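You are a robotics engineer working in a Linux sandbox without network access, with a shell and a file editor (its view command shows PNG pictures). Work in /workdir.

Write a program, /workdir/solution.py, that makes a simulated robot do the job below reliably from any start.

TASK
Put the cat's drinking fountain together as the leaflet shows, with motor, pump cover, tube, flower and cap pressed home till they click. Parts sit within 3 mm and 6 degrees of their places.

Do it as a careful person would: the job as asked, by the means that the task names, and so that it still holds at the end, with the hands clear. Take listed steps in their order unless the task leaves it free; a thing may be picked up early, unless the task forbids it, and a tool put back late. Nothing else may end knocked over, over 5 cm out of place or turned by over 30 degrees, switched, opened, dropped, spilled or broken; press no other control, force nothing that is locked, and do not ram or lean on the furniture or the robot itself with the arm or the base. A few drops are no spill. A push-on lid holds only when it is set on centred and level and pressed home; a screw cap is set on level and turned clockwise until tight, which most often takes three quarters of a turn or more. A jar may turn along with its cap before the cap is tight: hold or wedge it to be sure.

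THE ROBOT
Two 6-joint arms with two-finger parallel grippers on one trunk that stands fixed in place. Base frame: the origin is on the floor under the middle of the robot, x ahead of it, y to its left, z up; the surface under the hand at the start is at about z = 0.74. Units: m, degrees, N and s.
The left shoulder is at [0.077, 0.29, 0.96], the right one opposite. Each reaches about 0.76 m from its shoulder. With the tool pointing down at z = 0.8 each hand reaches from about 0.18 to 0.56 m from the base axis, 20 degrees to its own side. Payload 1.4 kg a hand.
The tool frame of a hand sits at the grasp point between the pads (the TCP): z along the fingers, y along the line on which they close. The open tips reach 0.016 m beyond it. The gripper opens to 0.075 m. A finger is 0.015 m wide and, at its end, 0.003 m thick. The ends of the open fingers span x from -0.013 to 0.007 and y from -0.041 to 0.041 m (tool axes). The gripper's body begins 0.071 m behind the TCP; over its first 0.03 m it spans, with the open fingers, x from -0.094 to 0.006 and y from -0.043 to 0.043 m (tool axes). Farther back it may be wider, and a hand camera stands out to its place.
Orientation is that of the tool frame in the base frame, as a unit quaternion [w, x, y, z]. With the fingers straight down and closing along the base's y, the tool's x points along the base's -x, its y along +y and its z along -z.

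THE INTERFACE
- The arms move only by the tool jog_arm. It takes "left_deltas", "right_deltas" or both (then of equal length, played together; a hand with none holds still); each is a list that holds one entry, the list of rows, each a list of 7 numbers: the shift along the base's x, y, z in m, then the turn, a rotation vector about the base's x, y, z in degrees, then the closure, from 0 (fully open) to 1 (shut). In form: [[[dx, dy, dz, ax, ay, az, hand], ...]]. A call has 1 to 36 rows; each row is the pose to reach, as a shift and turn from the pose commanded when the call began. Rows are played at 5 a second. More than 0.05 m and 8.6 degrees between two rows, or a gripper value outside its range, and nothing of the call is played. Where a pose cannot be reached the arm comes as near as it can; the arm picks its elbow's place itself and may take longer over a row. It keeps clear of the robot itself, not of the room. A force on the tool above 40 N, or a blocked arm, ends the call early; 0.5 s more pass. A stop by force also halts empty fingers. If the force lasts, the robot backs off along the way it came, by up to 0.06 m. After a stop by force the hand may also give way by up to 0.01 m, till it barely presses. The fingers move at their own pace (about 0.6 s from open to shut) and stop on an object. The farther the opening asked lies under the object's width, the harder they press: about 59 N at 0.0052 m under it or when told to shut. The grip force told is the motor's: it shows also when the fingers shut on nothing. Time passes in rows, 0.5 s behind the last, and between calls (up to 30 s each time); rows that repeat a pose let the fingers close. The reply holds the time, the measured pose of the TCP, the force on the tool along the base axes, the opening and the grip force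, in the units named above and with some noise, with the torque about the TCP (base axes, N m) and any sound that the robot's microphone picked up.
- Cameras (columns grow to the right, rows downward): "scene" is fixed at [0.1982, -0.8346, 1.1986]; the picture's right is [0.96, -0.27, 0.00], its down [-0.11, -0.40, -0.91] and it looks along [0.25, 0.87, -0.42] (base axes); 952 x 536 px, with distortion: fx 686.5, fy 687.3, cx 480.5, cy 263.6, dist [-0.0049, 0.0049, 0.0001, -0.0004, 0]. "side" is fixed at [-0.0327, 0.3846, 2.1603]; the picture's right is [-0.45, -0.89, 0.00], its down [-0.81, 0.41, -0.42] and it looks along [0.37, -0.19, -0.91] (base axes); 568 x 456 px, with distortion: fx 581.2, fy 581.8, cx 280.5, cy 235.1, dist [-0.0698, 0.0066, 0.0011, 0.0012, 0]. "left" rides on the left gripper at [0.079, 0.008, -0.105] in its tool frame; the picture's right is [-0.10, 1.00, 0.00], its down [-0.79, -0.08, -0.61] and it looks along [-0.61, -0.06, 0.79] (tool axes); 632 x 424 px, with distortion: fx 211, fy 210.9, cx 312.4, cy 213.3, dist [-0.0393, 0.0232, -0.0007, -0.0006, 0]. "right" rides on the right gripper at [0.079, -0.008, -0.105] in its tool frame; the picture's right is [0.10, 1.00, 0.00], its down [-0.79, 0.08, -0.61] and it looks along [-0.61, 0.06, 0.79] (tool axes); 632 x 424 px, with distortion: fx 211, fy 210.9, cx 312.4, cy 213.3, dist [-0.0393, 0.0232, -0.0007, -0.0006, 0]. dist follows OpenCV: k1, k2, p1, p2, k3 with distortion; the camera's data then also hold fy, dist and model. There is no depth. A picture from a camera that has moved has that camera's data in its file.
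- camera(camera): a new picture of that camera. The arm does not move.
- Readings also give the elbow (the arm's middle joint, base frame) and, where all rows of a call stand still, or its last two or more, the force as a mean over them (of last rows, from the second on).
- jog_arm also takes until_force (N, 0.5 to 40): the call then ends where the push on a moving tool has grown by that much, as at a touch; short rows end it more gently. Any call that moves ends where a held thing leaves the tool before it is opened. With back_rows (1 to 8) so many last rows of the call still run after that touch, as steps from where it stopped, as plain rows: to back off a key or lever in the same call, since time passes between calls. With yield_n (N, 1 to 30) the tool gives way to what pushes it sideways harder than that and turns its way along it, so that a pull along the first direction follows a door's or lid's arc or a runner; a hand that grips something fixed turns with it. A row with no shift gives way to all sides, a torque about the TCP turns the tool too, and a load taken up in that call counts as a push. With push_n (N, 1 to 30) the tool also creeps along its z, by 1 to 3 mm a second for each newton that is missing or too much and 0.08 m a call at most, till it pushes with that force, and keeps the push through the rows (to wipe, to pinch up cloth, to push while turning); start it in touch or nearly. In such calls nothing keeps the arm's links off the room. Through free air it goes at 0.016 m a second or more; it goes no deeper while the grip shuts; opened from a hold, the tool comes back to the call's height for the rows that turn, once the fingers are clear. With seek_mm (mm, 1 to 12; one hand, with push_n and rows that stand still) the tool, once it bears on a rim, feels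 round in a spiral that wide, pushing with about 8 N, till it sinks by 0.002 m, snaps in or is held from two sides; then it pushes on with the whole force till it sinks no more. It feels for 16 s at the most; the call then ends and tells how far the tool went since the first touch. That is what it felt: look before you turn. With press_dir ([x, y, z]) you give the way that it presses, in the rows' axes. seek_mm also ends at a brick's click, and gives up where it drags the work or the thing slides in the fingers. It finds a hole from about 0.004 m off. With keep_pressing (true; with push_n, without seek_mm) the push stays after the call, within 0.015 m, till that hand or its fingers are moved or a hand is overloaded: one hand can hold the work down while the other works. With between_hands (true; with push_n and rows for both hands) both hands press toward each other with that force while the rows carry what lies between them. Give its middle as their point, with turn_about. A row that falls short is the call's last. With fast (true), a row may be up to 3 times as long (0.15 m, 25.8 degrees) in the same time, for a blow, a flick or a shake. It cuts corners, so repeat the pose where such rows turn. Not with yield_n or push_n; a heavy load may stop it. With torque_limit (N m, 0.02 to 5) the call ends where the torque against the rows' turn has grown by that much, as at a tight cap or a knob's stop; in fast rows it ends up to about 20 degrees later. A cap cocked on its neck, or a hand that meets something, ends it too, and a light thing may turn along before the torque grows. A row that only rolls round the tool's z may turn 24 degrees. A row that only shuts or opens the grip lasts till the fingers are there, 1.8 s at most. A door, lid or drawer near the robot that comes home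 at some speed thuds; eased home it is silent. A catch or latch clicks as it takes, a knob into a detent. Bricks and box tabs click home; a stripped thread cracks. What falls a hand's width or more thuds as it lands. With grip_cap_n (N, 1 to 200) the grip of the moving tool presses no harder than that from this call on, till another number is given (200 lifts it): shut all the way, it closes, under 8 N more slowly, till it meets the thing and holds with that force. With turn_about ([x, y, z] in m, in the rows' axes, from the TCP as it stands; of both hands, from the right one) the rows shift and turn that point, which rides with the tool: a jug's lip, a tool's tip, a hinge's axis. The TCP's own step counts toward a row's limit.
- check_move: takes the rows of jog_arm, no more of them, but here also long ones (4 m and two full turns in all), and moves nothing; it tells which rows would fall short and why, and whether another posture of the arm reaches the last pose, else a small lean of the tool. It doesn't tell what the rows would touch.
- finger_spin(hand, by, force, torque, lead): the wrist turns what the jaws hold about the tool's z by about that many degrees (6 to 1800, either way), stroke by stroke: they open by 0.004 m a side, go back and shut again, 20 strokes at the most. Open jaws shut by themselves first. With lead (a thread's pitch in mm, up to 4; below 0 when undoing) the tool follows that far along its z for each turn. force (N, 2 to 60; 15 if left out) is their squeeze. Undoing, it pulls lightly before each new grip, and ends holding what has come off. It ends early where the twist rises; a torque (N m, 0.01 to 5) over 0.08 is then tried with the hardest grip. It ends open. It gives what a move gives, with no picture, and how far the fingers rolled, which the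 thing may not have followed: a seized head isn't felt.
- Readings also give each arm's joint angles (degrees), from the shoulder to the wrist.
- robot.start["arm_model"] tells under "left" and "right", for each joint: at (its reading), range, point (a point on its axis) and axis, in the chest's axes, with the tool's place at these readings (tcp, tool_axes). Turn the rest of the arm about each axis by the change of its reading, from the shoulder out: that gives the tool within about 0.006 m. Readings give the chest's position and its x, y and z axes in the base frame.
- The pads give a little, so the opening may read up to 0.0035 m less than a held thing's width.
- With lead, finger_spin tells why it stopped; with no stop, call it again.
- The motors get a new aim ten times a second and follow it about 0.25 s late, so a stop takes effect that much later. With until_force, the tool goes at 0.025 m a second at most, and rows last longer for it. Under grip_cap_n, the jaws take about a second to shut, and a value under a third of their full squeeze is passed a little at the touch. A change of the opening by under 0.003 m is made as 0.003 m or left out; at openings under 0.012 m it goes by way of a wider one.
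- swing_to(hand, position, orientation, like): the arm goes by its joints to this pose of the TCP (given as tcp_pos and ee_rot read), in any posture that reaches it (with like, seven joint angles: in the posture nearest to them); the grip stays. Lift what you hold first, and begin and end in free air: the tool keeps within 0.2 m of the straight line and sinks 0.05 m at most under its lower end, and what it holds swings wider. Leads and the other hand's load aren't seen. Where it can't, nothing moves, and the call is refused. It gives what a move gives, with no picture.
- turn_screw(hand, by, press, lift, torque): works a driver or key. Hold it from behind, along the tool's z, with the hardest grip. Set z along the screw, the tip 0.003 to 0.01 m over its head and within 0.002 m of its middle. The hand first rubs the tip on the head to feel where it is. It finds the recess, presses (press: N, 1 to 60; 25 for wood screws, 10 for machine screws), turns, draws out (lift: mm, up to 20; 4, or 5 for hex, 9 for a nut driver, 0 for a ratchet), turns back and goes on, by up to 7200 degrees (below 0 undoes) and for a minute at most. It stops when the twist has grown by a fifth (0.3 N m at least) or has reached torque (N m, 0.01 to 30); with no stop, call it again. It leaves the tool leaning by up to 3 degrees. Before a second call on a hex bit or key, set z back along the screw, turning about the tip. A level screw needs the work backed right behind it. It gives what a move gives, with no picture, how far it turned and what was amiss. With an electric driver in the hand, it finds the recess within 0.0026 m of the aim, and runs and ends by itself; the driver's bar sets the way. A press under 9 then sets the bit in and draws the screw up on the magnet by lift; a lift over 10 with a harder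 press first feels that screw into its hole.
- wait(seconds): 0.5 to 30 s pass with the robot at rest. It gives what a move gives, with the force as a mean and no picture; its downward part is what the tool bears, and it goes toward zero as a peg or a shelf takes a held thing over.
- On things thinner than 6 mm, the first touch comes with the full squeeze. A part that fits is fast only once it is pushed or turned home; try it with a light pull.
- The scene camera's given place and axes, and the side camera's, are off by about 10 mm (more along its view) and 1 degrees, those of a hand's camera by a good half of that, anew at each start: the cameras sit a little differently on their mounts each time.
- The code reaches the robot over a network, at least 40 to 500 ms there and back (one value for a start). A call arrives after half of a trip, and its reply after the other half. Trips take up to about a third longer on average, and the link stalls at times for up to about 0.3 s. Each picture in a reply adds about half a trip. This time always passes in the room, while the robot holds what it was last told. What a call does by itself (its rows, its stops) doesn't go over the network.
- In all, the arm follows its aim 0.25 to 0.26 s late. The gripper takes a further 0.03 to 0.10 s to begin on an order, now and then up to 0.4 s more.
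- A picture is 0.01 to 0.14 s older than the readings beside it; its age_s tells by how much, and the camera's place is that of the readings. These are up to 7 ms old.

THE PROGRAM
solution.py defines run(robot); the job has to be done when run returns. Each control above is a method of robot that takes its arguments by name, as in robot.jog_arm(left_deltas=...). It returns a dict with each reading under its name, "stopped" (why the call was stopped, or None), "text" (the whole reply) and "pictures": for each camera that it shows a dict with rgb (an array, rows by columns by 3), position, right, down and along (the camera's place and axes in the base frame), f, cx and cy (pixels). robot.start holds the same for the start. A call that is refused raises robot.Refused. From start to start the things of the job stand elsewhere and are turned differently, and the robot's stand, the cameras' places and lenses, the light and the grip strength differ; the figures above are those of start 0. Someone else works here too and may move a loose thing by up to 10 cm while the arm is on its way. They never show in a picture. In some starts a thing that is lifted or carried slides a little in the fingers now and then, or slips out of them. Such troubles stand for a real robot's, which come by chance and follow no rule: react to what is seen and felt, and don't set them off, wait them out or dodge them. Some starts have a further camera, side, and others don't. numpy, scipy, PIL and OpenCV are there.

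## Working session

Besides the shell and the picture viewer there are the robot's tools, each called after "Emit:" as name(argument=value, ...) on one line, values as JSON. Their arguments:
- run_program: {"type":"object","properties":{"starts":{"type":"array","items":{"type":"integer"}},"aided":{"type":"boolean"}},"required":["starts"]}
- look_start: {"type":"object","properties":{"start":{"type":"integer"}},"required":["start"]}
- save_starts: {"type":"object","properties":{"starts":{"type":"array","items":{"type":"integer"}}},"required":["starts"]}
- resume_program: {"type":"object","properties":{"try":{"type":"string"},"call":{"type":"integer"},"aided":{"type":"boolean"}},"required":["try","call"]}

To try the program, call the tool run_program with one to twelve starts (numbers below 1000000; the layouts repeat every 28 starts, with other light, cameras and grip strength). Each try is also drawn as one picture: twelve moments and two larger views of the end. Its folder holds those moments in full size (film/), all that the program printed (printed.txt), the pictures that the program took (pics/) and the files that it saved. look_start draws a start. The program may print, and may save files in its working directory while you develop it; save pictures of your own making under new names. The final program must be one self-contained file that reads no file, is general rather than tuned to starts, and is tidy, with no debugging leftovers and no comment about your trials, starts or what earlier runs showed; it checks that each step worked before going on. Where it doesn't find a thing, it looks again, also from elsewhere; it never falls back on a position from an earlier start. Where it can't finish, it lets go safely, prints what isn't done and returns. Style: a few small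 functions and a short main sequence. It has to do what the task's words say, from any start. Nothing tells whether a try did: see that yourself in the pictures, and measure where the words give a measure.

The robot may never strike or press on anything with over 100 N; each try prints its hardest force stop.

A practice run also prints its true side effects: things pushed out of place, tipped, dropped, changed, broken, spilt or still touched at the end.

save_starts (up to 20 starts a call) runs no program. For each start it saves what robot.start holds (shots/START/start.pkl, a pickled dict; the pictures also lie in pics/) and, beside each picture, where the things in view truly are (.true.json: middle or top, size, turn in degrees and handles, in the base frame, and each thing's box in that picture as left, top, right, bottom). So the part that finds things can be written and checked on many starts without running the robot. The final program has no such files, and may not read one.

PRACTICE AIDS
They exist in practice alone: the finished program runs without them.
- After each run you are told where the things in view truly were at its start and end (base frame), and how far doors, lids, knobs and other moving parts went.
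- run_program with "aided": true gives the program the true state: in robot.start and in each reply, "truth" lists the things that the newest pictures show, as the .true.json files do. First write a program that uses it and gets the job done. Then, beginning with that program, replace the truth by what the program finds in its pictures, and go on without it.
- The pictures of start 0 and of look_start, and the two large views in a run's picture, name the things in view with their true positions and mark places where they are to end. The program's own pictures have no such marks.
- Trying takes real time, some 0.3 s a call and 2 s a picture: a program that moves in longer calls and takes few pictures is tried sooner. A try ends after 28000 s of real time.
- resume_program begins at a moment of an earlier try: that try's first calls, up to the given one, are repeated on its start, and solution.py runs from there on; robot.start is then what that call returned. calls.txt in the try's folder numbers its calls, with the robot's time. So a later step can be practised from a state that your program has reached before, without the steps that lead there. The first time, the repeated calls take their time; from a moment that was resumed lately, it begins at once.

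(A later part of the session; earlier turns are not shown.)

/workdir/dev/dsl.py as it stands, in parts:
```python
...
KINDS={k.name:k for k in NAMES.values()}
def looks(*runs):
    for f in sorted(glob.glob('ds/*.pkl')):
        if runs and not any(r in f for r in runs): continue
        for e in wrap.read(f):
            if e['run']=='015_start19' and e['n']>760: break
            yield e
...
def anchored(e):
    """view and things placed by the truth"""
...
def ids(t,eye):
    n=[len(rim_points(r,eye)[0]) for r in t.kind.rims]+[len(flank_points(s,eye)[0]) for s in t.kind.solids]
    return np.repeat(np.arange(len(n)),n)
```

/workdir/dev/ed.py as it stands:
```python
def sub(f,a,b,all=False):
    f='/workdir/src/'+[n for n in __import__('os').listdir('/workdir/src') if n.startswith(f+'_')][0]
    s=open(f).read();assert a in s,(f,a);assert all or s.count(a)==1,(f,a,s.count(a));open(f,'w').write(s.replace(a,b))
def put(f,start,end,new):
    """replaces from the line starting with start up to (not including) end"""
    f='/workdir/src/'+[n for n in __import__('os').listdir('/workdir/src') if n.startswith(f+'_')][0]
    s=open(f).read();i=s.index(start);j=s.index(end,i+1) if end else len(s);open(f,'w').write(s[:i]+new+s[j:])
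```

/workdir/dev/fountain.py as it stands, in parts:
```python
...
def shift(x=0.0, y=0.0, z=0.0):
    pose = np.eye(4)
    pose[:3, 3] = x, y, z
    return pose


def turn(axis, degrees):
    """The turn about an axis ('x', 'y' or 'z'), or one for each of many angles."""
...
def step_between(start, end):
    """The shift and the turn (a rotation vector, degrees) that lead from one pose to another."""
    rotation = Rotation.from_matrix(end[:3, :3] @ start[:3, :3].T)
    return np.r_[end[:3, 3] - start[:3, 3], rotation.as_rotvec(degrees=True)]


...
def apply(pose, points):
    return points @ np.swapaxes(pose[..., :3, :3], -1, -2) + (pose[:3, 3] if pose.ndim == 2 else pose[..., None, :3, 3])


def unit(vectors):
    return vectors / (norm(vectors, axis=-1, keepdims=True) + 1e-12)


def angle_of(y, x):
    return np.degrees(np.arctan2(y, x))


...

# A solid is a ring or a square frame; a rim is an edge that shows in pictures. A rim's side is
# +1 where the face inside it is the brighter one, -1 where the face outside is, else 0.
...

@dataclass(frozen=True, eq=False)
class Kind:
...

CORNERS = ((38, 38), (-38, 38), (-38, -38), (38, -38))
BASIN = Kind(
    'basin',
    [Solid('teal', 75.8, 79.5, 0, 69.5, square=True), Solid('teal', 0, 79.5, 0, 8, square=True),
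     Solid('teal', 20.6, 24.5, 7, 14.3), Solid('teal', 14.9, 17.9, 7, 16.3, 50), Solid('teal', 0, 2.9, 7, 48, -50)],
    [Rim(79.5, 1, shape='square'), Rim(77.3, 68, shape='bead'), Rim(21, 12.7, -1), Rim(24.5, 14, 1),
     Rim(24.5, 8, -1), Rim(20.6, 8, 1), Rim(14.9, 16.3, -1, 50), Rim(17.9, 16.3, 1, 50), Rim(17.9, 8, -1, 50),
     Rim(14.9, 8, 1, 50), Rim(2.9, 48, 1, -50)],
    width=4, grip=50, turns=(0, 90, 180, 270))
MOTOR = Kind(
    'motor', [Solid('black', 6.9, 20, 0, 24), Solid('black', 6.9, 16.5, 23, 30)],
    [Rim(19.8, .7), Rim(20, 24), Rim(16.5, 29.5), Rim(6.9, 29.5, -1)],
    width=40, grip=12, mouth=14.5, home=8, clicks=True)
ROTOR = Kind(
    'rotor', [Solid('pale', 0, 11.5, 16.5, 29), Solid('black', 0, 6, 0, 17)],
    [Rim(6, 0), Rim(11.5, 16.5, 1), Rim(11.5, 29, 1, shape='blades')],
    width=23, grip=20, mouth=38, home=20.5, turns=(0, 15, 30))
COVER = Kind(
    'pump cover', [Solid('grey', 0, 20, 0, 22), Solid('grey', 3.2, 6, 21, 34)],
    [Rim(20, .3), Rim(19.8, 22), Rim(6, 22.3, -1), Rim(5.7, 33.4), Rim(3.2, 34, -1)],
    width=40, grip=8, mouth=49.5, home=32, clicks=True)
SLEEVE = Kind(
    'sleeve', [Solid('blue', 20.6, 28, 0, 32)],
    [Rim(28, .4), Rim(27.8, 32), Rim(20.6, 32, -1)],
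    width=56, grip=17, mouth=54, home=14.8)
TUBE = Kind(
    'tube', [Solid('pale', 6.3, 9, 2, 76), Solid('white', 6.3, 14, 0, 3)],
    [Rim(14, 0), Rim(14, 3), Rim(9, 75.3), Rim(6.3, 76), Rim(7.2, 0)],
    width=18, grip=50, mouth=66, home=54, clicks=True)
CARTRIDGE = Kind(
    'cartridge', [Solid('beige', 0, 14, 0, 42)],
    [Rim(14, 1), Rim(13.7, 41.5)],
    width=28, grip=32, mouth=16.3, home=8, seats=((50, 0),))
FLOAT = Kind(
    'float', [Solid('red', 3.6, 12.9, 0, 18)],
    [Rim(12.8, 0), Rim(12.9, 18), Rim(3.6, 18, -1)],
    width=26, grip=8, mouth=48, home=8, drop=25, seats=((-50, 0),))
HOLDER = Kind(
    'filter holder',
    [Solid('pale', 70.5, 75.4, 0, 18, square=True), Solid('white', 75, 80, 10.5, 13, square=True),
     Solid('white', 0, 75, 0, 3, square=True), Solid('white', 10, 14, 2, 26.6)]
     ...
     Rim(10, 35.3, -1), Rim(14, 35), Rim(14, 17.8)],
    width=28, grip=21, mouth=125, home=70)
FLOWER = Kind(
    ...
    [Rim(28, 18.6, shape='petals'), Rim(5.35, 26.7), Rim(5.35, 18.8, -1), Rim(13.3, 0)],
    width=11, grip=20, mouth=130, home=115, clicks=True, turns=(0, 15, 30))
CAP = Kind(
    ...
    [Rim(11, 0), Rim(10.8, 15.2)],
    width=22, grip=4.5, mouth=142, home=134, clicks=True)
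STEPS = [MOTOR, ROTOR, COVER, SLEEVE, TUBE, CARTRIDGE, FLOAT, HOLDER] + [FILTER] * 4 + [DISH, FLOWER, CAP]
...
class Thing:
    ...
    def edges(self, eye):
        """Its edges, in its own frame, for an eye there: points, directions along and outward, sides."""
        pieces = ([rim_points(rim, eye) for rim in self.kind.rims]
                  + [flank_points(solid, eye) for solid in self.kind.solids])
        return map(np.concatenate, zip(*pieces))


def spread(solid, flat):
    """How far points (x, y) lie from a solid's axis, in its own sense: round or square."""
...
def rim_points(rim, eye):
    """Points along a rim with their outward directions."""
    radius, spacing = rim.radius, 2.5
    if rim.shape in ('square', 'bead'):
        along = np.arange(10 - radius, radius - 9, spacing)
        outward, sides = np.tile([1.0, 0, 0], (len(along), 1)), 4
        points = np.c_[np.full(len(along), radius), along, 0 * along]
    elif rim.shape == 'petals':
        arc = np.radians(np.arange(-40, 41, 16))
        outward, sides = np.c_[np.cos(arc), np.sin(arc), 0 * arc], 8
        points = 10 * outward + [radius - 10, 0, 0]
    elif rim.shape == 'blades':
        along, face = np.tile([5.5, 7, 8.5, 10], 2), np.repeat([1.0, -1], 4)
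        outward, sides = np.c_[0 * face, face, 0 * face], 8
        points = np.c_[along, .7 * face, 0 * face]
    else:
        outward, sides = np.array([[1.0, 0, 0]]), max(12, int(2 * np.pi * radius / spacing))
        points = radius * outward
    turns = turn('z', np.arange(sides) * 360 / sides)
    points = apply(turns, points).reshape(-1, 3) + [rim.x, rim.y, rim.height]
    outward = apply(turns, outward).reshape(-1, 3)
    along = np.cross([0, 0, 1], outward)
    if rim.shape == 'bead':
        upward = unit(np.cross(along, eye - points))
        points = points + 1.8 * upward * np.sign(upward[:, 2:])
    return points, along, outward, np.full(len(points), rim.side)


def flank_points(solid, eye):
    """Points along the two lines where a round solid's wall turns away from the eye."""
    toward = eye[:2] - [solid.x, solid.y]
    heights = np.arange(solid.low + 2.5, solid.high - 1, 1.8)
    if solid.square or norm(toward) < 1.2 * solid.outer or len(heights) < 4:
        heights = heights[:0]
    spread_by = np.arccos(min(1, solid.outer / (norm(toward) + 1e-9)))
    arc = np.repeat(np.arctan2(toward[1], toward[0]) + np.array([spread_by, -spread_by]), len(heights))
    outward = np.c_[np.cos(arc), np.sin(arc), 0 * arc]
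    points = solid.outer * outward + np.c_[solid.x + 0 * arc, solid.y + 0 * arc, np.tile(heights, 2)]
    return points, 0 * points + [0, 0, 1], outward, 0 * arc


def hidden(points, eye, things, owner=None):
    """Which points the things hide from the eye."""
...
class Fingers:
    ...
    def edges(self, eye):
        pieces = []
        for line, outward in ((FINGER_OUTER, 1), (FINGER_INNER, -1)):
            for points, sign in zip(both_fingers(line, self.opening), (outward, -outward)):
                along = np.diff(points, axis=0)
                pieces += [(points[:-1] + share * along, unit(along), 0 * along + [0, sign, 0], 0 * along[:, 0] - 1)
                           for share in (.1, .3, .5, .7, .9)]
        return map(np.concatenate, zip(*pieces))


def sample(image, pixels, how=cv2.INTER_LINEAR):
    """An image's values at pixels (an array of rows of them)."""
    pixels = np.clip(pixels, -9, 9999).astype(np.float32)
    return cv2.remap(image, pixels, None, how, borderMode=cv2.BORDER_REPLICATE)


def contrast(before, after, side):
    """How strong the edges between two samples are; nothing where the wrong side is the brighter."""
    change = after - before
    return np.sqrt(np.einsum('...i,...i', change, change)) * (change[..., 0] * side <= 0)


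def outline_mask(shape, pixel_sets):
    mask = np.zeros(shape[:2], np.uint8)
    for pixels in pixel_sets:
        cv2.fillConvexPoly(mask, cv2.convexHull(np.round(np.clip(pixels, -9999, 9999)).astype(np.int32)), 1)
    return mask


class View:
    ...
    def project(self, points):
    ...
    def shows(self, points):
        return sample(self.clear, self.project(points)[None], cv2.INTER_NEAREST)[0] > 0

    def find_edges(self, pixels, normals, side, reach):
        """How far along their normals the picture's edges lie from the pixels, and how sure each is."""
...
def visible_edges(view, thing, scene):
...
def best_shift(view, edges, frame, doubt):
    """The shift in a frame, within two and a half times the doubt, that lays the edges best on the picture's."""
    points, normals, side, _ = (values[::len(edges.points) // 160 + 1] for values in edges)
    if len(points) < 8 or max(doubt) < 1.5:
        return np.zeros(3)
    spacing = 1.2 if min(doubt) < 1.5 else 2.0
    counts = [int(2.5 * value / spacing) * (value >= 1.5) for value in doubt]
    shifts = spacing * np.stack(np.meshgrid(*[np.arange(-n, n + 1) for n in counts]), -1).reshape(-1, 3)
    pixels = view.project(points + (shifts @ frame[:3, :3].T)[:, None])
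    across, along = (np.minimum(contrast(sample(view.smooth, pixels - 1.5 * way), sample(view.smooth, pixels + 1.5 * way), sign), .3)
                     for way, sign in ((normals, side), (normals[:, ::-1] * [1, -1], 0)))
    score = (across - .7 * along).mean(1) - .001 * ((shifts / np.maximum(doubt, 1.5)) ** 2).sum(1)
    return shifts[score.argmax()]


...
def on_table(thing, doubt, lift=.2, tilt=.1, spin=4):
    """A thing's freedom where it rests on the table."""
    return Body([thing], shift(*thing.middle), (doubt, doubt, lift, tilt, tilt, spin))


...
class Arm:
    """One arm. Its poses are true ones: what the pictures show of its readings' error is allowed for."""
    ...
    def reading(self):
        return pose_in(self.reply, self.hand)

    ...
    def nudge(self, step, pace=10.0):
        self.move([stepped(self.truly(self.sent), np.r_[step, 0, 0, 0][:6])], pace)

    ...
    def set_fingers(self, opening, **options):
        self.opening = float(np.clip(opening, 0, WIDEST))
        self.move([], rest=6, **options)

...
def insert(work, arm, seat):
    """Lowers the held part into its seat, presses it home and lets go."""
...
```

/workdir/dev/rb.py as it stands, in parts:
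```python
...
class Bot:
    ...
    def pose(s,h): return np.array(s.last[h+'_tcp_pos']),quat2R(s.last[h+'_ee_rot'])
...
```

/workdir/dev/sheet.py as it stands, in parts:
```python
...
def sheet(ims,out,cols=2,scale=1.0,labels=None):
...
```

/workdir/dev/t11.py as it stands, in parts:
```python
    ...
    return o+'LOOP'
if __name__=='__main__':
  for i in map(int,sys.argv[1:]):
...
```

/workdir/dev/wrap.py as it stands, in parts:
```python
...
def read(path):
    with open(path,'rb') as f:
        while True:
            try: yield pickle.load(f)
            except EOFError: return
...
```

```bash
cd /workdir; ./dev/p 015_start2 1028 1042 150 | grep -v "look\|steer"| cut -c1-140| tail -12; grep -n "" runs/015_start0/calls.txt | sed -n '953,955p' | cut -c1-100; cat > solution.py <<'E'
import sys
sys.path.insert(0,'/workdir/dev')
import numpy as np,re
np.set_printoptions(precision=1,suppress=True)
import fountain as F
def run(robot):
    hand='left' if robot.start['left_width']<.012 else 'right'
    arm=F.Arm(robot,hand);arm.opening=0
    def rep(tag):
        o=arm.reply;t={t['name'][-5:]:(round(1000*t['centre'][0]),round(1000*t['centre'][1]),round(1000*t['centre'][2]),t['tilt']) for t in o.get('truth',[]) if any(s in t['name'] for s in('flower','cover'))}
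        print(tag,arm.reading[:3,3],'F',np.array(o[hand+'_mean force']),'T',o[hand+'_wrist_torque'],*t.values(),*re.findall('heard.*',o['text']))
    robot.camera(camera=hand);n=0
    for i in range(30):
        f=np.array(arm.reply.get(hand+'_mean force',[0,0,0]))
        arm.nudge([*(f[:2]*.9*(f[2]>3)),-2.5 if f[2]>1 else -4],3)
        if arm.push>3:rep(i)
        n+='snap' in arm.reply['text']
        if arm.push>30:break
    for i in range(4):
        f=np.array(arm.reply[hand+'_mean force']);arm.nudge([*(f[:2]*.9),arm.push/3],3);rep('up')
E
```

```text
#1031 jog r sink [460.2 -21.8 898.3] lag [0.9 0.5 2.] F 0.3 w 9.3 relerr [-1.5 -1.5 5.8] foot 121.4/126 tilt 0.5/1
#1032 jog r sink [460.2 -21.5 893.8] lag [0.8 0.8 0.7] F 0.1 w 9.3 relerr [-0.4 -1.8 5.4] foot 116.9/122 tilt 0.6/1
#1033 jog r sink [460.4 -21.5 892.2] lag [1.1 0.8 1.6] F 0.8 w 9.3 relerr [-0.7 -0.8 6.] foot 115.3/120 tilt 0.6/1
#1034 jog r sink [459.9 -21.4 890.4] lag [0.6 1. 2.3] F 3.4 w 9.3 relerr [-0.2 -2. 5.7] foot 113.5/118 tilt 0.4/1
#1035 jog r sink [460.6 -21.7 889.7] lag [1.3 0.7 4.] F 5.8 w 9.3 relerr [-1. -0.7 6.5] foot 112.8/118 tilt 0.1/0
#1036 jog r sink [460.6 -21.1 889.1] lag [1.3 1.3 5.9] F 8.0 w 9.3 relerr [-1. -1.4 7.] foot 112.2/118 tilt 0.1/0
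#1037 jog r sink [461.2 -21.3 888.6] lag [1.9 1.1 7.8] F 11.1 w 9.3 relerr [-0.7 -1.2 7.6] foot 111.7/118 tilt 0.2/0
#1038 jog r sink [460.8 -21. 888.3] lag [1.5 1.4 10.] F 13.9 w 9.3 relerr [-0.3 -1.6 7.8] foot 111.4/118 tilt 0.3/0
#1039 jog r sink [461.3 -21.3 887.4] lag [1.9 1. 11.6] F 16.8 w 9.3 relerr [-0.9 -1.3 8.7] foot 110.5/118 tilt 0.5/1
#1040 jog r sink [461.3 -21.2 886.7] lag [1.9 1.1 13.4] F 19.2 w 9.3 relerr [-0.9 -1.4 9.4] foot 109.9/118 tilt 0.6/1
#1041 jog r sink [461.2 -20.9 885.8] lag [1.8 1.4 14.9] F 20.4 w 9.3 relerr [-0.8 -1.7 9.3] foot 108.9/117 tilt 0.7/1 heard: snap, pop
#1042 jog r unload [461. -21. 887.3] lag [1.7 1.4 7.3] F 9.9 w 9.6 relerr [-0.5 -1.5 7.8] foot 110.4/117 tilt 0.3/1
953:953 1530.9 s camera
954:954 1532.9 s jog_arm
955:955 1534.4 s jog_arm
```

Emit:
resume_program(try="015_start0", call=953, aided=true)

```text
start 0: the program ran to its end; ended at 1574 s after 29 calls; force stops 0; side effects: fountain flower is still touched; picture: runs/016_start0/film.png
truly, at the start (base frame, m): fountain basin middle [0.52, 0.05, 0.775], turned -90.0 degrees; pump rotor middle [0.636, 0.119, 0.754], turned 79.0 degrees; pump sleeve middle [0.489, 0.197, 0.756], turned -97.0 degrees; level float middle [0.482, -0.12, 0.749], turned -40.0 degrees; mineral cartridge middle [0.341, -0.027, 0.761], turned 1.0 degrees; filter holder middle [0.574, 0.446, 0.753], turned -144.0 degrees; carbon filter middle [0.435, -0.208, 0.748], turned 116.0 degrees; carbon filter middle [0.553, -0.124, 0.748], turned -37.0 degrees; carbon filter middle [0.626, -0.1, 0.748], turned -101.0 degrees; carbon filter middle [0.564, 0.198, 0.748], turned -6.0 degrees; drinking dish middle [0.588, -0.277, 0.757], turned -87.0 degrees; pump motor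 middle [0.37, 0.048, 0.755], turned -117.0 degrees; pump cover middle [0.408, 0.2, 0.757], turned 132.0 degrees; riser tube middle [0.406, 0.377, 0.752], turned 44.0 degrees; flower spout middle [0.447, -0.331, 0.753], turned -103.0 degrees; bubbler cap middle [0.37, -0.353, 0.748], turned -128.0 degrees
truly, at the end (base frame, m): fountain basin middle [0.505, 0.039, 0.775], turned -87.0 degrees; pump rotor middle [0.505, 0.039, 0.775], turned 62.0 degrees; pump sleeve middle [0.505, 0.038, 0.771], turned -128.0 degrees; level float middle [0.503, 0.088, 0.757], turned -68.0 degrees; mineral cartridge middle [0.507, -0.01, 0.77], turned 48.0 degrees; filter holder middle [0.506, 0.039, 0.812], turned -177.0 degrees; carbon filter middle [0.466, 0.076, 0.81], turned 150.0 degrees; carbon filter middle [0.471, -0.001, 0.81], turned -4.0 degrees; carbon filter middle [0.547, 0.004, 0.811], turned -69.0 degrees; carbon filter middle [0.543, 0.079, 0.811], turned -33.0 degrees; drinking dish middle [0.506, 0.039, 0.83], turned -87.0 degrees; pump motor middle [0.505, 0.039, 0.763], turned -145.0 degrees; pump cover middle [0.505, 0.039, 0.789], turned 134.0 degrees; riser tube middle [0.505, 0.039, 0.832], turned -17.0 degrees; flower spout middle [0.504, 0.039, 0.871], turned -57.0 degrees; bubbler cap middle [0.37, -0.353, 0.748], turned -128.0 degrees
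4 [499.7  43.3 894.7] F [ 2.  -1.1  4.4] T [0.08, 0.02, 0.01] (505, 39, 789, 0) (505, 39, 872, 0)
5 [500.   42.7 894. ] F [-4.1  2.   4.4] T [0.05, 0.02, 0.01] (505, 39, 789, 0) (506, 39, 872, 0)
6 [499.6  43.  893.2] F [ 1.2 -0.7  8.7] T [0.07, 0.04, 0.0] (505, 39, 789, 0) (505, 39, 872, 0)
7 [499.8  42.8 892.7] F [-3.5  1.9  9.3] T [0.03, -0.04, -0.03] (505, 39, 789, 0) (506, 39, 872, 0)
8 [499.3  42.6 892.3] F [ 0.4 -0.4 12.6] T [0.04, 0.01, 0.02] (505, 39, 789, 0) (506, 39, 872, 0)
9 [499.2  42.2 891.7] F [-2.5  1.3 15.7] T [0.01, -0.07, 0.01] (505, 39, 789, 0) (506, 38, 872, 0)
10 [499.   42.6 890.9] F [-1.4  0.7 17.4] T [0.0, 0.0, -0.01] (505, 39, 789, 0) (506, 38, 872, 0)
11 [499.   42.6 890.3] F [-2.3  1.5 19.1] T [0.05, -0.03, -0.03] (505, 39, 789, 0) (506, 38, 872, 0)
12 [498.7  42.8 888.9] F [-3.1  1.7 21.4] T [-0.01, -0.05, 0.01] (505, 39, 789, 0) (506, 38, 871, 1) heard: snap, pop
13 [498.1  42.7 888.3] F [-2.6  1.8 21.9] T [0.0, -0.05, 0.0] (505, 39, 789, 0) (505, 38, 871, 0) heard: snap
14 [498.1  43.7 887.7] F [-3.6  1.6 23.9] T [0.01, -0.08, 0.0] (505, 39, 789, 0) (505, 38, 871, 0)
15 [496.7  43.3 886.2] F [-3.4  1.9 24.6] T [-0.02, -0.13, 0.02] (505, 39, 789, 0) (505, 38, 871, 0)
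16 [496.   44.  884.2] F [-4.2  2.6 25.3] T [0.0, -0.11, 0.02] (505, 39, 789, 0) (505, 38, 871, 0)
17 [495.5  44.2 883.7] F [-3.5  2.1 25.1] T [0.0, -0.14, 0.02] (505, 39, 789, 0) (505, 38, 871, 0)
18 [494.9  44.9 880.8] F [-3.2  1.8 25.1] T [-0.01, -0.15, 0.03] (505, 39, 789, 0) (505, 38, 871, 0)
19 [494.3  45.3 879.5] F [-2.9  1.7 25.5] T [0.01, -0.16, 0.02] (505, 39, 789, 0) (505, 38, 871, 0)
20 [493.8  45.7 878.4] F [-2.8  1.9 26. ] T [0.0, -0.17, 0.0] (505, 39, 789, 0) (505, 38, 871, 0)
21 [493.8  46.  877.9] F [-3.6  2.1 28.3] T [0.01, -0.18, 0.04] (505, 39, 789, 0) (505, 38, 871, 0)
22 [493.3  46.4 877.1] F [-3.7  2.2 29.9] T [-0.04, -0.13, 0.05] (505, 39, 789, 0) (505, 38, 871, 0)
23 [493.4  47.1 876.4] F [-3.9  2.2 31.3] T [0.0, -0.18, 0.05] (505, 39, 789, 0) (505, 38, 871, 0)
up [493.5  46.9 882.7] F [ 0.  -0.3 21.9] T [-0.08, -0.21, 0.04] (505, 39, 789, 0) (505, 39, 871, 0)
up [494.4  45.9 886. ] F [ 1.6 -1.  14.2] T [-0.09, -0.24, 0.02] (505, 39, 789, 0) (505, 39, 871, 0)
up [494.6  46.2 887.1] F [ 2.9 -1.8  9.6] T [-0.09, -0.27, 0.0] (505, 39, 789, 0) (504, 39, 871, 0)
up [494.6  45.7 887.7] F [ 3.  -1.3  6.5] T [-0.04, -0.2, -0.02] (505, 39, 789, 0) (504, 39, 871, 0)
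```

```bash
cd /workdir; python - <<'E'
s=open('solution.py').read()
s=s[:s.index("    robot.camera(camera=hand);n=0")]+'''    robot.camera(camera=hand);n=0
    for i in range(10):
        arm.nudge([0,0,-3],3)
        if arm.push>3:break
    rep('touch');arm.nudge([0,0,1.5]);arm.set_fingers(15);rep('open')
    for i in range(30):
        f=np.array(arm.reply.get(hand+'_mean force',[0,0,0]))
        arm.nudge([*(f[:2]*.4*(f[2]>3)),-2.5],3)
        rep(i)
        n+='snap' in arm.reply['text'] or n>0
        if arm.push>30 or n>2:break
    for i in range(3):
        f=np.array(arm.reply[hand+'_mean force']);arm.nudge([*(f[:2]*.4),arm.push/2.5],3);rep('up')
'''
open('solution.py','w').write(s)
E
```

```text
(no output)
```

Emit:
resume_program(try="015_start0", call=953, aided=true)

```text
start 0: the program ran to its end; ended at 1563 s after 23 calls; force stops 0; side effects: fountain flower is still touched; picture: runs/017_start0/film.png
truly, at the start (base frame, m): fountain basin middle [0.52, 0.05, 0.775], turned -90.0 degrees; pump rotor middle [0.636, 0.119, 0.754], turned 79.0 degrees; pump sleeve middle [0.489, 0.197, 0.756], turned -97.0 degrees; level float middle [0.482, -0.12, 0.749], turned -40.0 degrees; mineral cartridge middle [0.341, -0.027, 0.761], turned 1.0 degrees; filter holder middle [0.574, 0.446, 0.753], turned -144.0 degrees; carbon filter middle [0.435, -0.208, 0.748], turned 116.0 degrees; carbon filter middle [0.553, -0.124, 0.748], turned -37.0 degrees; carbon filter middle [0.626, -0.1, 0.748], turned -101.0 degrees; carbon filter middle [0.564, 0.198, 0.748], turned -6.0 degrees; drinking dish middle [0.588, -0.277, 0.757], turned -87.0 degrees; pump motor middle [0.37, 0.048, 0.755], turned -117.0 degrees; pump cover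 middle [0.408, 0.2, 0.757], turned 132.0 degrees; riser tube middle [0.406, 0.377, 0.752], turned 44.0 degrees; flower spout middle [0.447, -0.331, 0.753], turned -103.0 degrees; bubbler cap middle [0.37, -0.353, 0.748], turned -128.0 degrees
truly, at the end (base frame, m): fountain basin middle [0.505, 0.039, 0.775], turned -87.0 degrees; filter holder middle [0.506, 0.039, 0.813], turned -177.0 degrees; drinking dish middle [0.506, 0.038, 0.83], turned -87.0 degrees; riser tube middle [0.505, 0.039, 0.832], turned -16.0 degrees; flower spout middle [0.505, 0.039, 0.871], turned -57.0 degrees; bubbler cap middle [0.37, -0.353, 0.748], turned -128.0 degrees; fountain leaflet middle [0.754, 0.05, 0.88], turned -90.0 degrees
touch [500.   43.2 894.4] F [ 2.4 -1.6  7.3] T [0.09, 0.01, 0.02] (505, 39, 872, 0)
open [499.9  42.9 893.5] F [-1.9  1.1 -0. ] T [0.0, -0.02, -0.02] (505, 39, 872, 0)
0 [500.5  43.  892.9] F [ 1.9 -0.8  5.3] T [0.0, -0.01, -0.03] (505, 39, 872, 0)
1 [500.6  43.1 892.2] F [ 1.5 -0.6  8.4] T [0.05, 0.04, -0.01] (505, 39, 872, 0)
2 [500.5  42.8 891.7] F [-3.3  1.4  7.8] T [0.02, 0.02, -0.01] (506, 39, 872, 0)
3 [500.   42.5 891. ] F [ 0.4 -0.3 12.3] T [0.02, 0.05, 0.01] (506, 38, 872, 0)
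4 [499.8  42.  890.6] F [-0.7  0.9 15. ] T [0.03, -0.01, 0.01] (506, 38, 872, 0)
5 [500.2  42.5 889.8] F [-1.4  0.8 16.7] T [0.03, 0.05, 0.01] (506, 38, 872, 0)
6 [500.1  43.1 889.3] F [-2.8  1.3 19.6] T [0.07, 0.02, -0.04] (506, 38, 872, 0)
7 [499.8  43.4 888. ] F [-2.5  1.5 20.6] T [0.08, 0.05, -0.03] (505, 39, 871, 0) heard: snap
8 [499.5  43.2 887.4] F [-3.7  2.1 23.2] T [0.07, -0.03, 0.04] (505, 39, 871, 0)
9 [499.3  43.2 886.8] F [-4.4  2.3 24.9] T [0.08, 0.03, 0.0] (505, 39, 871, 0)
up [499.1  43.1 888.9] F [-0.8  0.4 14.3] T [0.04, 0.02, 0.0] (505, 39, 871, 0)
up [499.1  42.7 890.4] F [-3.7  2.4  5. ] T [0.01, 0.0, 0.0] (505, 39, 871, 0)
up [499.1  43.2 890.8] F [-0.2 -0.1  5.9] T [0.01, -0.03, -0.03] (505, 39, 871, 0)
```

```bash
cd /workdir/dev; python - <<'E'
from ed import *
sub('b',"mouth=125, home=70)","mouth=121, home=72.7)")
sub('b',"mouth=130, home=115,","mouth=130, home=117.4,")
sub('b',"mouth=142, home=134,","mouth=145, home=136,")
E
cat > rect.py <<'E'
from dsl import *
g=np.arange(-90,90,.4);acc={}
specs=[(DISH,17.7),(DISH,21),(HOLDER,3),(HOLDER,7),(FLOWER,18.6),(ROTOR,29)]
for e in looks('start0','start2','start19'):
    if e['n']%2:continue
    v,T,held,scene=anchored(e);T=[t for t in T if norm(t.middle-v.eye)<330]
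    mine=[t for t in T if t.kind in(DISH,HOLDER) and norm(t.middle-v.eye)<230 and not(t.kind is HOLDER and any(u.kind is DISH and u.pose[2,3]>800 for u in scene))]
    if not mine:continue
    m=fit(v,[on_table(t,.4,.3,.1 if t is not held else 1,.3 if t.kind.square else 4) for t in T],scene,(2,2,2,.4,.4,.4))
    for t in mine:
        if m[t].share<.55:continue
        for k,h in specs:
            if k is t.kind:
              for a in (0,90,180,270):
                P=apply(t.pose@turn('z',a),np.stack(np.meshgrid(g,g,[h]),-1)[:,:,0]);uv=v.project(P)
                w=sample(v.clear,uv,cv2.INTER_NEAREST)*(130/norm(P-v.eye,axis=-1))**6
                A=acc.setdefault((k.name,h),np.zeros((len(g),len(g),4)));A[...,:3]+=sample(v.rgb/v.rgb.mean(),uv)*w[...,None];A[...,3]+=w
ims=[np.clip(A[...,2::-1]/A[...,3:]*130,0,255).astype(np.uint8) for A in acc.values()]
sheet(ims,'../v/a.png',4)
for key in (('dish',17.7),('filter holder',3)):
    A=acc[key];I=(A[...,1]/A[...,3]).astype(np.float32);D=cv2.GaussianBlur(I,(0,0),12)-cv2.GaussianBlur(I,(0,0),2.5)
    pk=np.argwhere((D==cv2.dilate(D,np.ones((11,11))))&(D>.06));p=g[pk[:,::-1]];p=p[(p[:,0]>0)&(p[:,1]>-1)&(abs(p).max(1)<69)&(norm(p,axis=1)>16)]
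    print(key,sorted((round(float(norm(q)),1),round(float(angle_of(q[1],q[0])),1)) for q in p) if key[0]=='dish' else p.tolist())
E
python rect.py | cut -c1-900
```

```text
('dish', 17.7) [(50.4, 0.0), (50.4, 90.0), (50.6, 22.3), (50.6, 44.7), (50.7, 67.3), (62.4, 0.0), (62.4, 90.0), (62.6, 15.2), (62.6, 59.7), (62.6, 74.8), (62.7, 29.8), (62.8, 45.0)]
('filter holder', 3) [[38.00000000000182, 14.80000000000149], [38.400000000001825, 23.20000000000161], [27.60000000000167, 27.60000000000167], [48.80000000000197, 27.60000000000167], [16.800000000001518, 30.40000000000171], [38.400000000001825, 31.200000000001722], [33.20000000000175, 33.20000000000175], [43.20000000000189, 33.20000000000175], [45.20000000000192, 38.00000000000182], [53.200000000002035, 38.00000000000182], [23.20000000000161, 38.400000000001825], [31.200000000001722, 38.400000000001825], [33.20000000000175, 43.20000000000189], [43.20000000000189, 43.20000000000189], [38.00000000000182, 45.20000000000192], [27.60000000000167, 48.80000000000197], [48.80000000000197, 48.80000000000197], [38.400000000001825, 53.200000000002035], [22.00000000000159, 55.60000000000207], [54.80000000000206, 56.000000000002075], [50.00000000000199, 68.80000000000226], [54.80000000000206, 68.8000
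```

View /workdir/v/a.png

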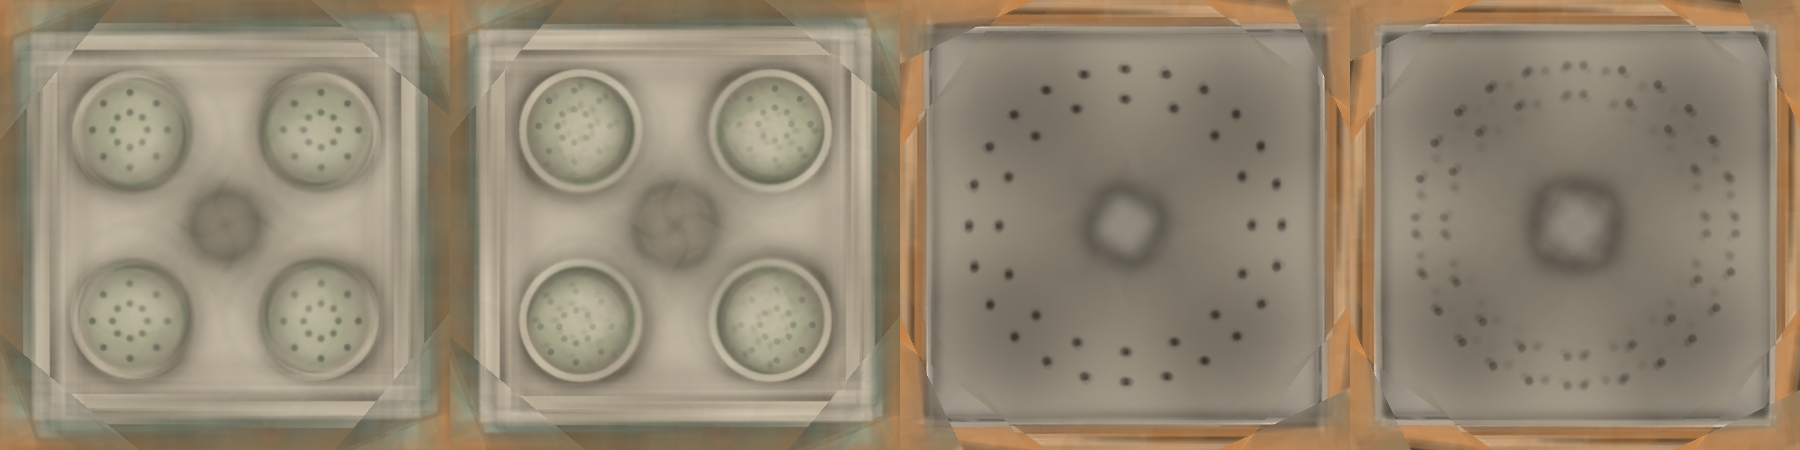

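```bash
cd /workdir/dev; cat > e2.py <<'E'
from ed import *
put('b',"# A solid is a ring","@dataclass(frozen",'''# How a picture changes from inside an edge to outside it (brightness and two hues), on a rim's near and far side.
EITHER, DARKER, LIGHTER, WARMER = (0, 0, 0), (-1, 0, 0), (1, 0, 0), (-.2, 1, 1)
FOOT, TOP, RIDGE, HOLLOW = (EITHER, EITHER), (DARKER, EITHER), (DARKER, DARKER), (LIGHTER, LIGHTER)
# A solid is a ring or a square frame; a rim is an edge that shows in pictures, or a ring of so many dots.
Solid = namedtuple('Solid', 'colour inner outer low high x y square', defaults=(0, 0, False))
Rim = namedtuple('Rim', 'radius height sides x y shape dots', defaults=(0, 0, 'round', 0))


''')
put('b',"CORNERS = (","STEPS = ",'''CORNERS = ((38, 38), (-38, 38), (-38, -38), (38, -38))
BASIN = Kind(
    'basin',
    [Solid('teal', 75.8, 79.5, 0, 69.5, square=True), Solid('teal', 0, 79.5, 0, 8, square=True),
     Solid('teal', 20.6, 24.5, 7, 14.3), Solid('teal', 14.9, 17.9, 7, 16.3, 50), Solid('teal', 0, 2.9, 7, 48, -50)],
    [Rim(79.5, 1, FOOT, shape='square'), Rim(77.3, 68, (LIGHTER, WARMER), shape='bead'),
     Rim(21, 12.7, HOLLOW), Rim(24.5, 14, RIDGE), Rim(24.5, 8, HOLLOW), Rim(20.6, 8, RIDGE),
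     Rim(14.9, 16.3, HOLLOW, 50), Rim(17.9, 16.3, RIDGE, 50), Rim(17.9, 8, HOLLOW, 50), Rim(14.9, 8, RIDGE, 50),
     Rim(2.4, 49, RIDGE, -50)],
    width=4, grip=50, turns=(0, 90, 180, 270))
MOTOR = Kind(
    'motor', [Solid('black', 6.9, 20, 0, 24), Solid('black', 6.9, 16.5, 23, 30)],
    [Rim(19.8, .7, HOLLOW), Rim(20, 24, (DARKER, LIGHTER)), Rim(16.5, 29.5, (DARKER, LIGHTER)), Rim(6.9, 29.5, HOLLOW)],
    width=40, grip=12, mouth=14.5, home=8, clicks=True)
ROTOR = Kind(
    'rotor', [Solid('pale', 0, 11.5, 16.5, 29), Solid('black', 0, 6, 0, 17)],
    [Rim(6, 0, HOLLOW), Rim(11.5, 16.5, RIDGE), Rim(11.5, 29, RIDGE, shape='blades')],
    width=23, grip=20, mouth=38, home=20.5, turns=(0, 15, 30))
COVER = Kind(
    'pump cover', [Solid('grey', 0, 20, 0, 22), Solid('grey', 3.2, 6, 21, 34)],
    [Rim(20, .3, FOOT), Rim(19.8, 22, TOP), Rim(6, 22.3, HOLLOW), Rim(5.7, 33.4, TOP), Rim(3.2, 34, HOLLOW)],
    width=40, grip=8, mouth=49.5, home=32, clicks=True)
SLEEVE = Kind(
    'sleeve', [Solid('blue', 20.6, 28, 0, 32)],
    [Rim(28, .4, FOOT), Rim(27.8, 32, TOP), Rim(20.6, 32, HOLLOW)],
    width=56, grip=17, mouth=54, home=14.8)
TUBE = Kind(
    'tube', [Solid('pale', 6.3, 9, 2, 76), Solid('white', 6.3, 14, 0, 3)],
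    [Rim(14, 0, RIDGE), Rim(14, 3, RIDGE), Rim(9, 75.3, TOP), Rim(6.3, 76, HOLLOW), Rim(7.2, 0, FOOT)],
    width=18, grip=50, mouth=66, home=54, clicks=True)
CARTRIDGE = Kind(
    'cartridge', [Solid('beige', 0, 14, 0, 42)],
    [Rim(14, 1, FOOT), Rim(13.7, 41.5, TOP)],
    width=28, grip=32, mouth=16.3, home=8, seats=((50, 0),))
FLOAT = Kind(
    'float', [Solid('red', 3.6, 12.9, 0, 18)],
    [Rim(12.8, 0, FOOT), Rim(12.9, 18, TOP), Rim(3.6, 18, HOLLOW)],
    width=26, grip=8, mouth=48, home=8, drop=25, seats=((-50, 0),))
HOLDER = Kind(
    'filter holder',
    [Solid('pale', 70.5, 75.4, 0, 18, square=True), Solid('white', 75, 80, 10.5, 13, square=True),
     Solid('white', 0, 75, 0, 3, square=True), Solid('white', 10, 14, 2, 26.6)]
    + [Solid('white', 21.6, 24.5, 2, 7, x, y) for x, y in CORNERS],
    [Rim(80, 12, FOOT, shape='square'), Rim(75.4, 18, RIDGE, shape='square'), Rim(70.5, 18, HOLLOW, shape='square'),
     Rim(10, 26.6, HOLLOW), Rim(14, 26.6, TOP), Rim(14, 3, HOLLOW)]
    + [rim._replace(x=x, y=y) for x, y in CORNERS
       for rim in (Rim(21.6, 7, HOLLOW), Rim(24.5, 7, RIDGE), Rim(15, 3, HOLLOW, dots=8))],
    width=28, grip=10, mouth=130, home=59)
FILTER = Kind(
    'filter', [Solid('white', 0, 17.8, 0, 16.7), Solid('green', 17.8, 20.6, 0, 16.6)],
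    [Rim(20.6, .8, FOOT), Rim(20.6, 16.6, TOP), Rim(17.8, 16.7, RIDGE)],
    width=42, grip=7, mouth=66.5, home=62, seats=CORNERS)
DISH = Kind(
    'dish',
    [Solid('grey', 78, 80, 0, 21, square=True), Solid('grey', 0, 80, 0, 17.7, square=True),
     Solid('grey', 10, 14, 17, 35)],
    [Rim(80, 21, FOOT, shape='square'), Rim(80, 0, FOOT, shape='square'), Rim(10, 35.3, HOLLOW), Rim(14, 35, TOP),
     Rim(50.4, 17.7, HOLLOW, dots=16), Rim(62.5, 17.7, HOLLOW, dots=24)],
    width=28, grip=21, mouth=121, home=72.7)
FLOWER = Kind(
    'flower', [Solid('white', 0, 26.5, 15, 18.6), Solid('white', 0, 13.3, 0, 16), Solid('white', 0, 5.35, 18, 26.7)],
    [Rim(28, 18.6, FOOT, shape='petals'), Rim(5.35, 26.7, TOP), Rim(5.35, 18.8, HOLLOW)],
    width=11, grip=20, mouth=130, home=117.6, clicks=True, turns=(0, 15, 30))
CAP = Kind(
    'cap', [Solid('yellow', 0, 11, 0, 15.5)],
    [Rim(11, 0, FOOT), Rim(10.8, 15.2, TOP)],
    width=22, grip=4.5, mouth=144, home=136, clicks=True)
''')
sub('b',"""        return map(np.concatenate, zip(*pieces))


def spread""","""        points, along, outward, sides = map(np.concatenate, zip(*pieces))
        return points, along, outward, sides * (self.pose[2, 2] > .6)


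def spread""")
sub('b',"""    else:
        outward, sides = np.array([[1.0, 0, 0]]), max(""","""    elif rim.dots:
        arc = np.radians(np.arange(0, 360 * (norm(eye) < 260), 60))
        outward, sides = np.c_[np.cos(arc), np.sin(arc), 0 * arc], rim.dots
        points = (2 if rim.dots > 8 else 1.4) * outward + [radius, 0, 0]
    else:
        outward, sides = np.array([[1.0, 0, 0]]), max(""")
sub('b',"""    return points, along, outward, np.full(len(points), rim.side)""","""    near = (outward * (eye - points)).sum(1, keepdims=True) > 0
    return points, along, outward, np.where(near, *rim.sides)""")
sub('b',"outward, 0 * arc\n","outward, 0 * points\n")
sub('c',"0 * along[:, 0] - 1)","0 * along + LIGHTER)")
put('c',"def contrast(","def outline_mask",'''def contrast(before, after, side):
    """How strong the edges between two samples are; nothing where they change the wrong way."""
    change = after - before
    return np.sqrt(np.einsum('...i,...i', change, change)) * (np.einsum('...i,...i', change, np.float32(side)) >= 0)


''')
sub('c',"(normals[:, ::-1] * [1, -1], 0)))","(normals[:, ::-1] * [1, -1], EITHER)))")
E
python e2.py; cat > ba.py <<'E'
from dsl import *
import collections
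from multiprocessing import Pool
def key(k,i):
    if i>=len(k.rims):return (k.name,'flank',k.solids[i-len(k.rims)].outer,0)
    r=k.rims[i];return (k.name,r.shape if not r.dots else 'dots',r.radius,r.height)
KEYS=list(dict.fromkeys(key(k,i) for k in KINDS.values() for i in range(len(k.rims)+len(k.solids))));NP=2*len(KEYS)
def work(run):
    H=np.zeros((NP,NP));G=np.zeros(NP);st=np.zeros((len(KEYS),2,3))
    for e in looks(run+'.'):
        v,T,held,scene=anchored(e);T=[t for t in T if norm(t.middle-v.eye)<360]
        if len(T)<2:continue
        P0=[t.pose.copy() for t in T];dou=[(.35,.35,.3 if t is held or t.pose[2,3]>742 else .05,*[1 if t is held else .3 if t.pose[2,3]>742 else .05]*2,.3 if t.kind.square else 4) for t in T]
        B=[Body([t],shift(*t.middle),d) for t,d in zip(T,dou)];m=fit(v,B,scene,(2.5,2.5,2.5,.5,.5,.5))
        n=6+6*len(T);rows=[]
        for j,t in enumerate(T):
            if m[t].count<12 or m[t].share<.5:continue
            eye=apply(inv(t.pose),v.eye);p,al,ow,sd=t.edges(eye);i=ids(t,eye)
            W=apply(t.pose,p);keep=v.shows(W);keep[keep]=~hidden(W[keep],v.eye,scene,t)
            E=visible_edges(v,t,scene);p,ow,i,W=p[keep],ow[keep],i[keep],W[keep]
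            px=v.project(W);off,sure=v.find_edges(px,E.normals,E.side,2)
            sl=((v.project(W+.01*np.eye(3)[:,None])-px)*E.normals).sum(-1).T/.01
            J=np.zeros((len(W),n+NP));J[:,:6]=np.c_[sl,np.radians(np.cross(W-v.eye,sl))];J[:,6+6*j:12+6*j]=np.c_[sl,np.radians(np.cross(W-t.middle,sl))]
            loc=sl@t.pose[:3,:3];near=((eye-p)*ow).sum(1)>0
            for q in set(i):
                s=i==q;c=KEYS.index(key(t.kind,q));rad=ow[s]
                if q<len(t.kind.rims) and (t.kind.rims[q].dots or t.kind.rims[q].shape=='petals'):rad=unit((p[s]-[t.kind.rims[q].x,t.kind.rims[q].y,0])*[1,1,0])
                if KEYS[c][1]!='blades':J[s,n+2*c]=(loc[s]*rad).sum(1)
                J[s,n+2*c+1]=loc[s,2]
                if norm(t.middle-v.eye)<220:
                  for a in(0,1):
                    z=s&(near!=a);g=sure[z]*(abs(off[z])<.8);st[c,a]+=z.sum(),g.sum(),(g*off[z]).sum()
            rows.append((J,off,E.weight*sure/(1+(off/.7)**2)))
        if len(rows)<2:continue
        J,r,w=map(np.concatenate,zip(*rows));w=w*.5
        A=J.T*w@J;b=J.T@(w*r);f=np.r_[np.full(6,.01),np.ravel(dou)**-2.];mv=np.r_[np.zeros(6),np.ravel([np.r_[t.middle-Thing(t.kind,p).middle,step_between(p,t.pose)[3:]] for t,p in zip(T,P0)])]
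        A[:n,:n]+=np.diag(f);b[:n]-=f*mv;K=np.linalg.solve(A[:n,:n],A[:n,n:]).T
        H+=A[n:,n:]-K@A[:n,n:];G+=b[n:]-K@b[:n]
    return H,G,st
if __name__=='__main__':
    R=Pool(2).map(work,[f[3:-4] for f in sorted(glob.glob('ds/*.pkl'),key=os.path.getsize)[::-1]],1);H,G,st=[sum(x) for x in zip(*R)]
    d=1.5*np.linalg.solve(H+np.eye(NP)*30,G).reshape(-1,2);pickle.dump((KEYS,d),open('ba.pkl','wb'))
    for k,x,s in zip(KEYS,d,st):
        if s[:,0].sum()>100:print(k[0][-6:],k[1][:4],'%g %g'%k[2:],'d %+.2f %+.2f'%tuple(x),*['%.0f%%%+.1f'%(100*a[1]/a[0],a[2]/(a[1]+1)) if a[0]>50 else '-' for a in s],end=' | ')
E
time python ba.py
```

```text
multiprocessing.pool.RemoteTraceback: 
"""
Traceback (most recent call last):
  File "/workdir/dev/ba.py", line 21, in work
    px=v.project(W);off,sure=v.find_edges(px,E.normals,E.side,2)
                             ~~~~~~~~~~~~^^^^^^^^^^^^^^^^^^^^^^^
  File "/workdir/dev/fountain.py", line 414, in find_edges
    profile = sum(sample(self.smooth, lines + k * beside, cv2.INTER_CUBIC) for k in (-1, 0, 1)) / 3
              ~~~^^^^^^^^^^^^^^^^^^^^^^^^^^^^^^^^^^^^^^^^^^^^^^^^^^^^^^^^^^^^^^^^^^^^^^^^^^^^^^
  File "/workdir/dev/fountain.py", line 414, in <genexpr>
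    profile = sum(sample(self.smooth, lines + k * beside, cv2.INTER_CUBIC) for k in (-1, 0, 1)) / 3
                  ~~~~~~^^^^^^^^^^^^^^^^^^^^^^^^^^^^^^^^^^^^^^^^^^^^^^^^^^
  File "/workdir/dev/fountain.py", line 361, in sample
    return cv2.remap(image, pixels, None, how, borderMode=cv2.BORDER_REPLICATE)
           ~~~~~~~~~^^^^^^^^^^^^^^^^^^^^^^^^^^^^^^^^^^^^^^^^^^^^^^^^^^^^^^^^^^^
cv2.error: OpenCV(4.12.0) /io/opencv/modules/imgproc/src/imgwarp.cpp:1703: error: (-215:Assertion failed) !_map1.empty() in function 'remap'

"""

The above exception was the direct cause of the following exception:

Traceback (most recent call last):
  File "/workdir/dev/ba.py", line 41, in <module>
    R=Pool(2).map(work,[f[3:-4] for f in sorted(glob.glob('ds/*.pkl'),key=os.path.getsize)[::-1]],1);H,G,st=[sum(x) for x in zip(*R)]
cv2.error: OpenCV(4.12.0) /io/opencv/modules/imgproc/src/imgwarp.cpp:1703: error: (-215:Assertion failed) !_map1.empty() in function 'remap'


real	1m3.689s
user	1m56.962s
sys	0m0.755s
```

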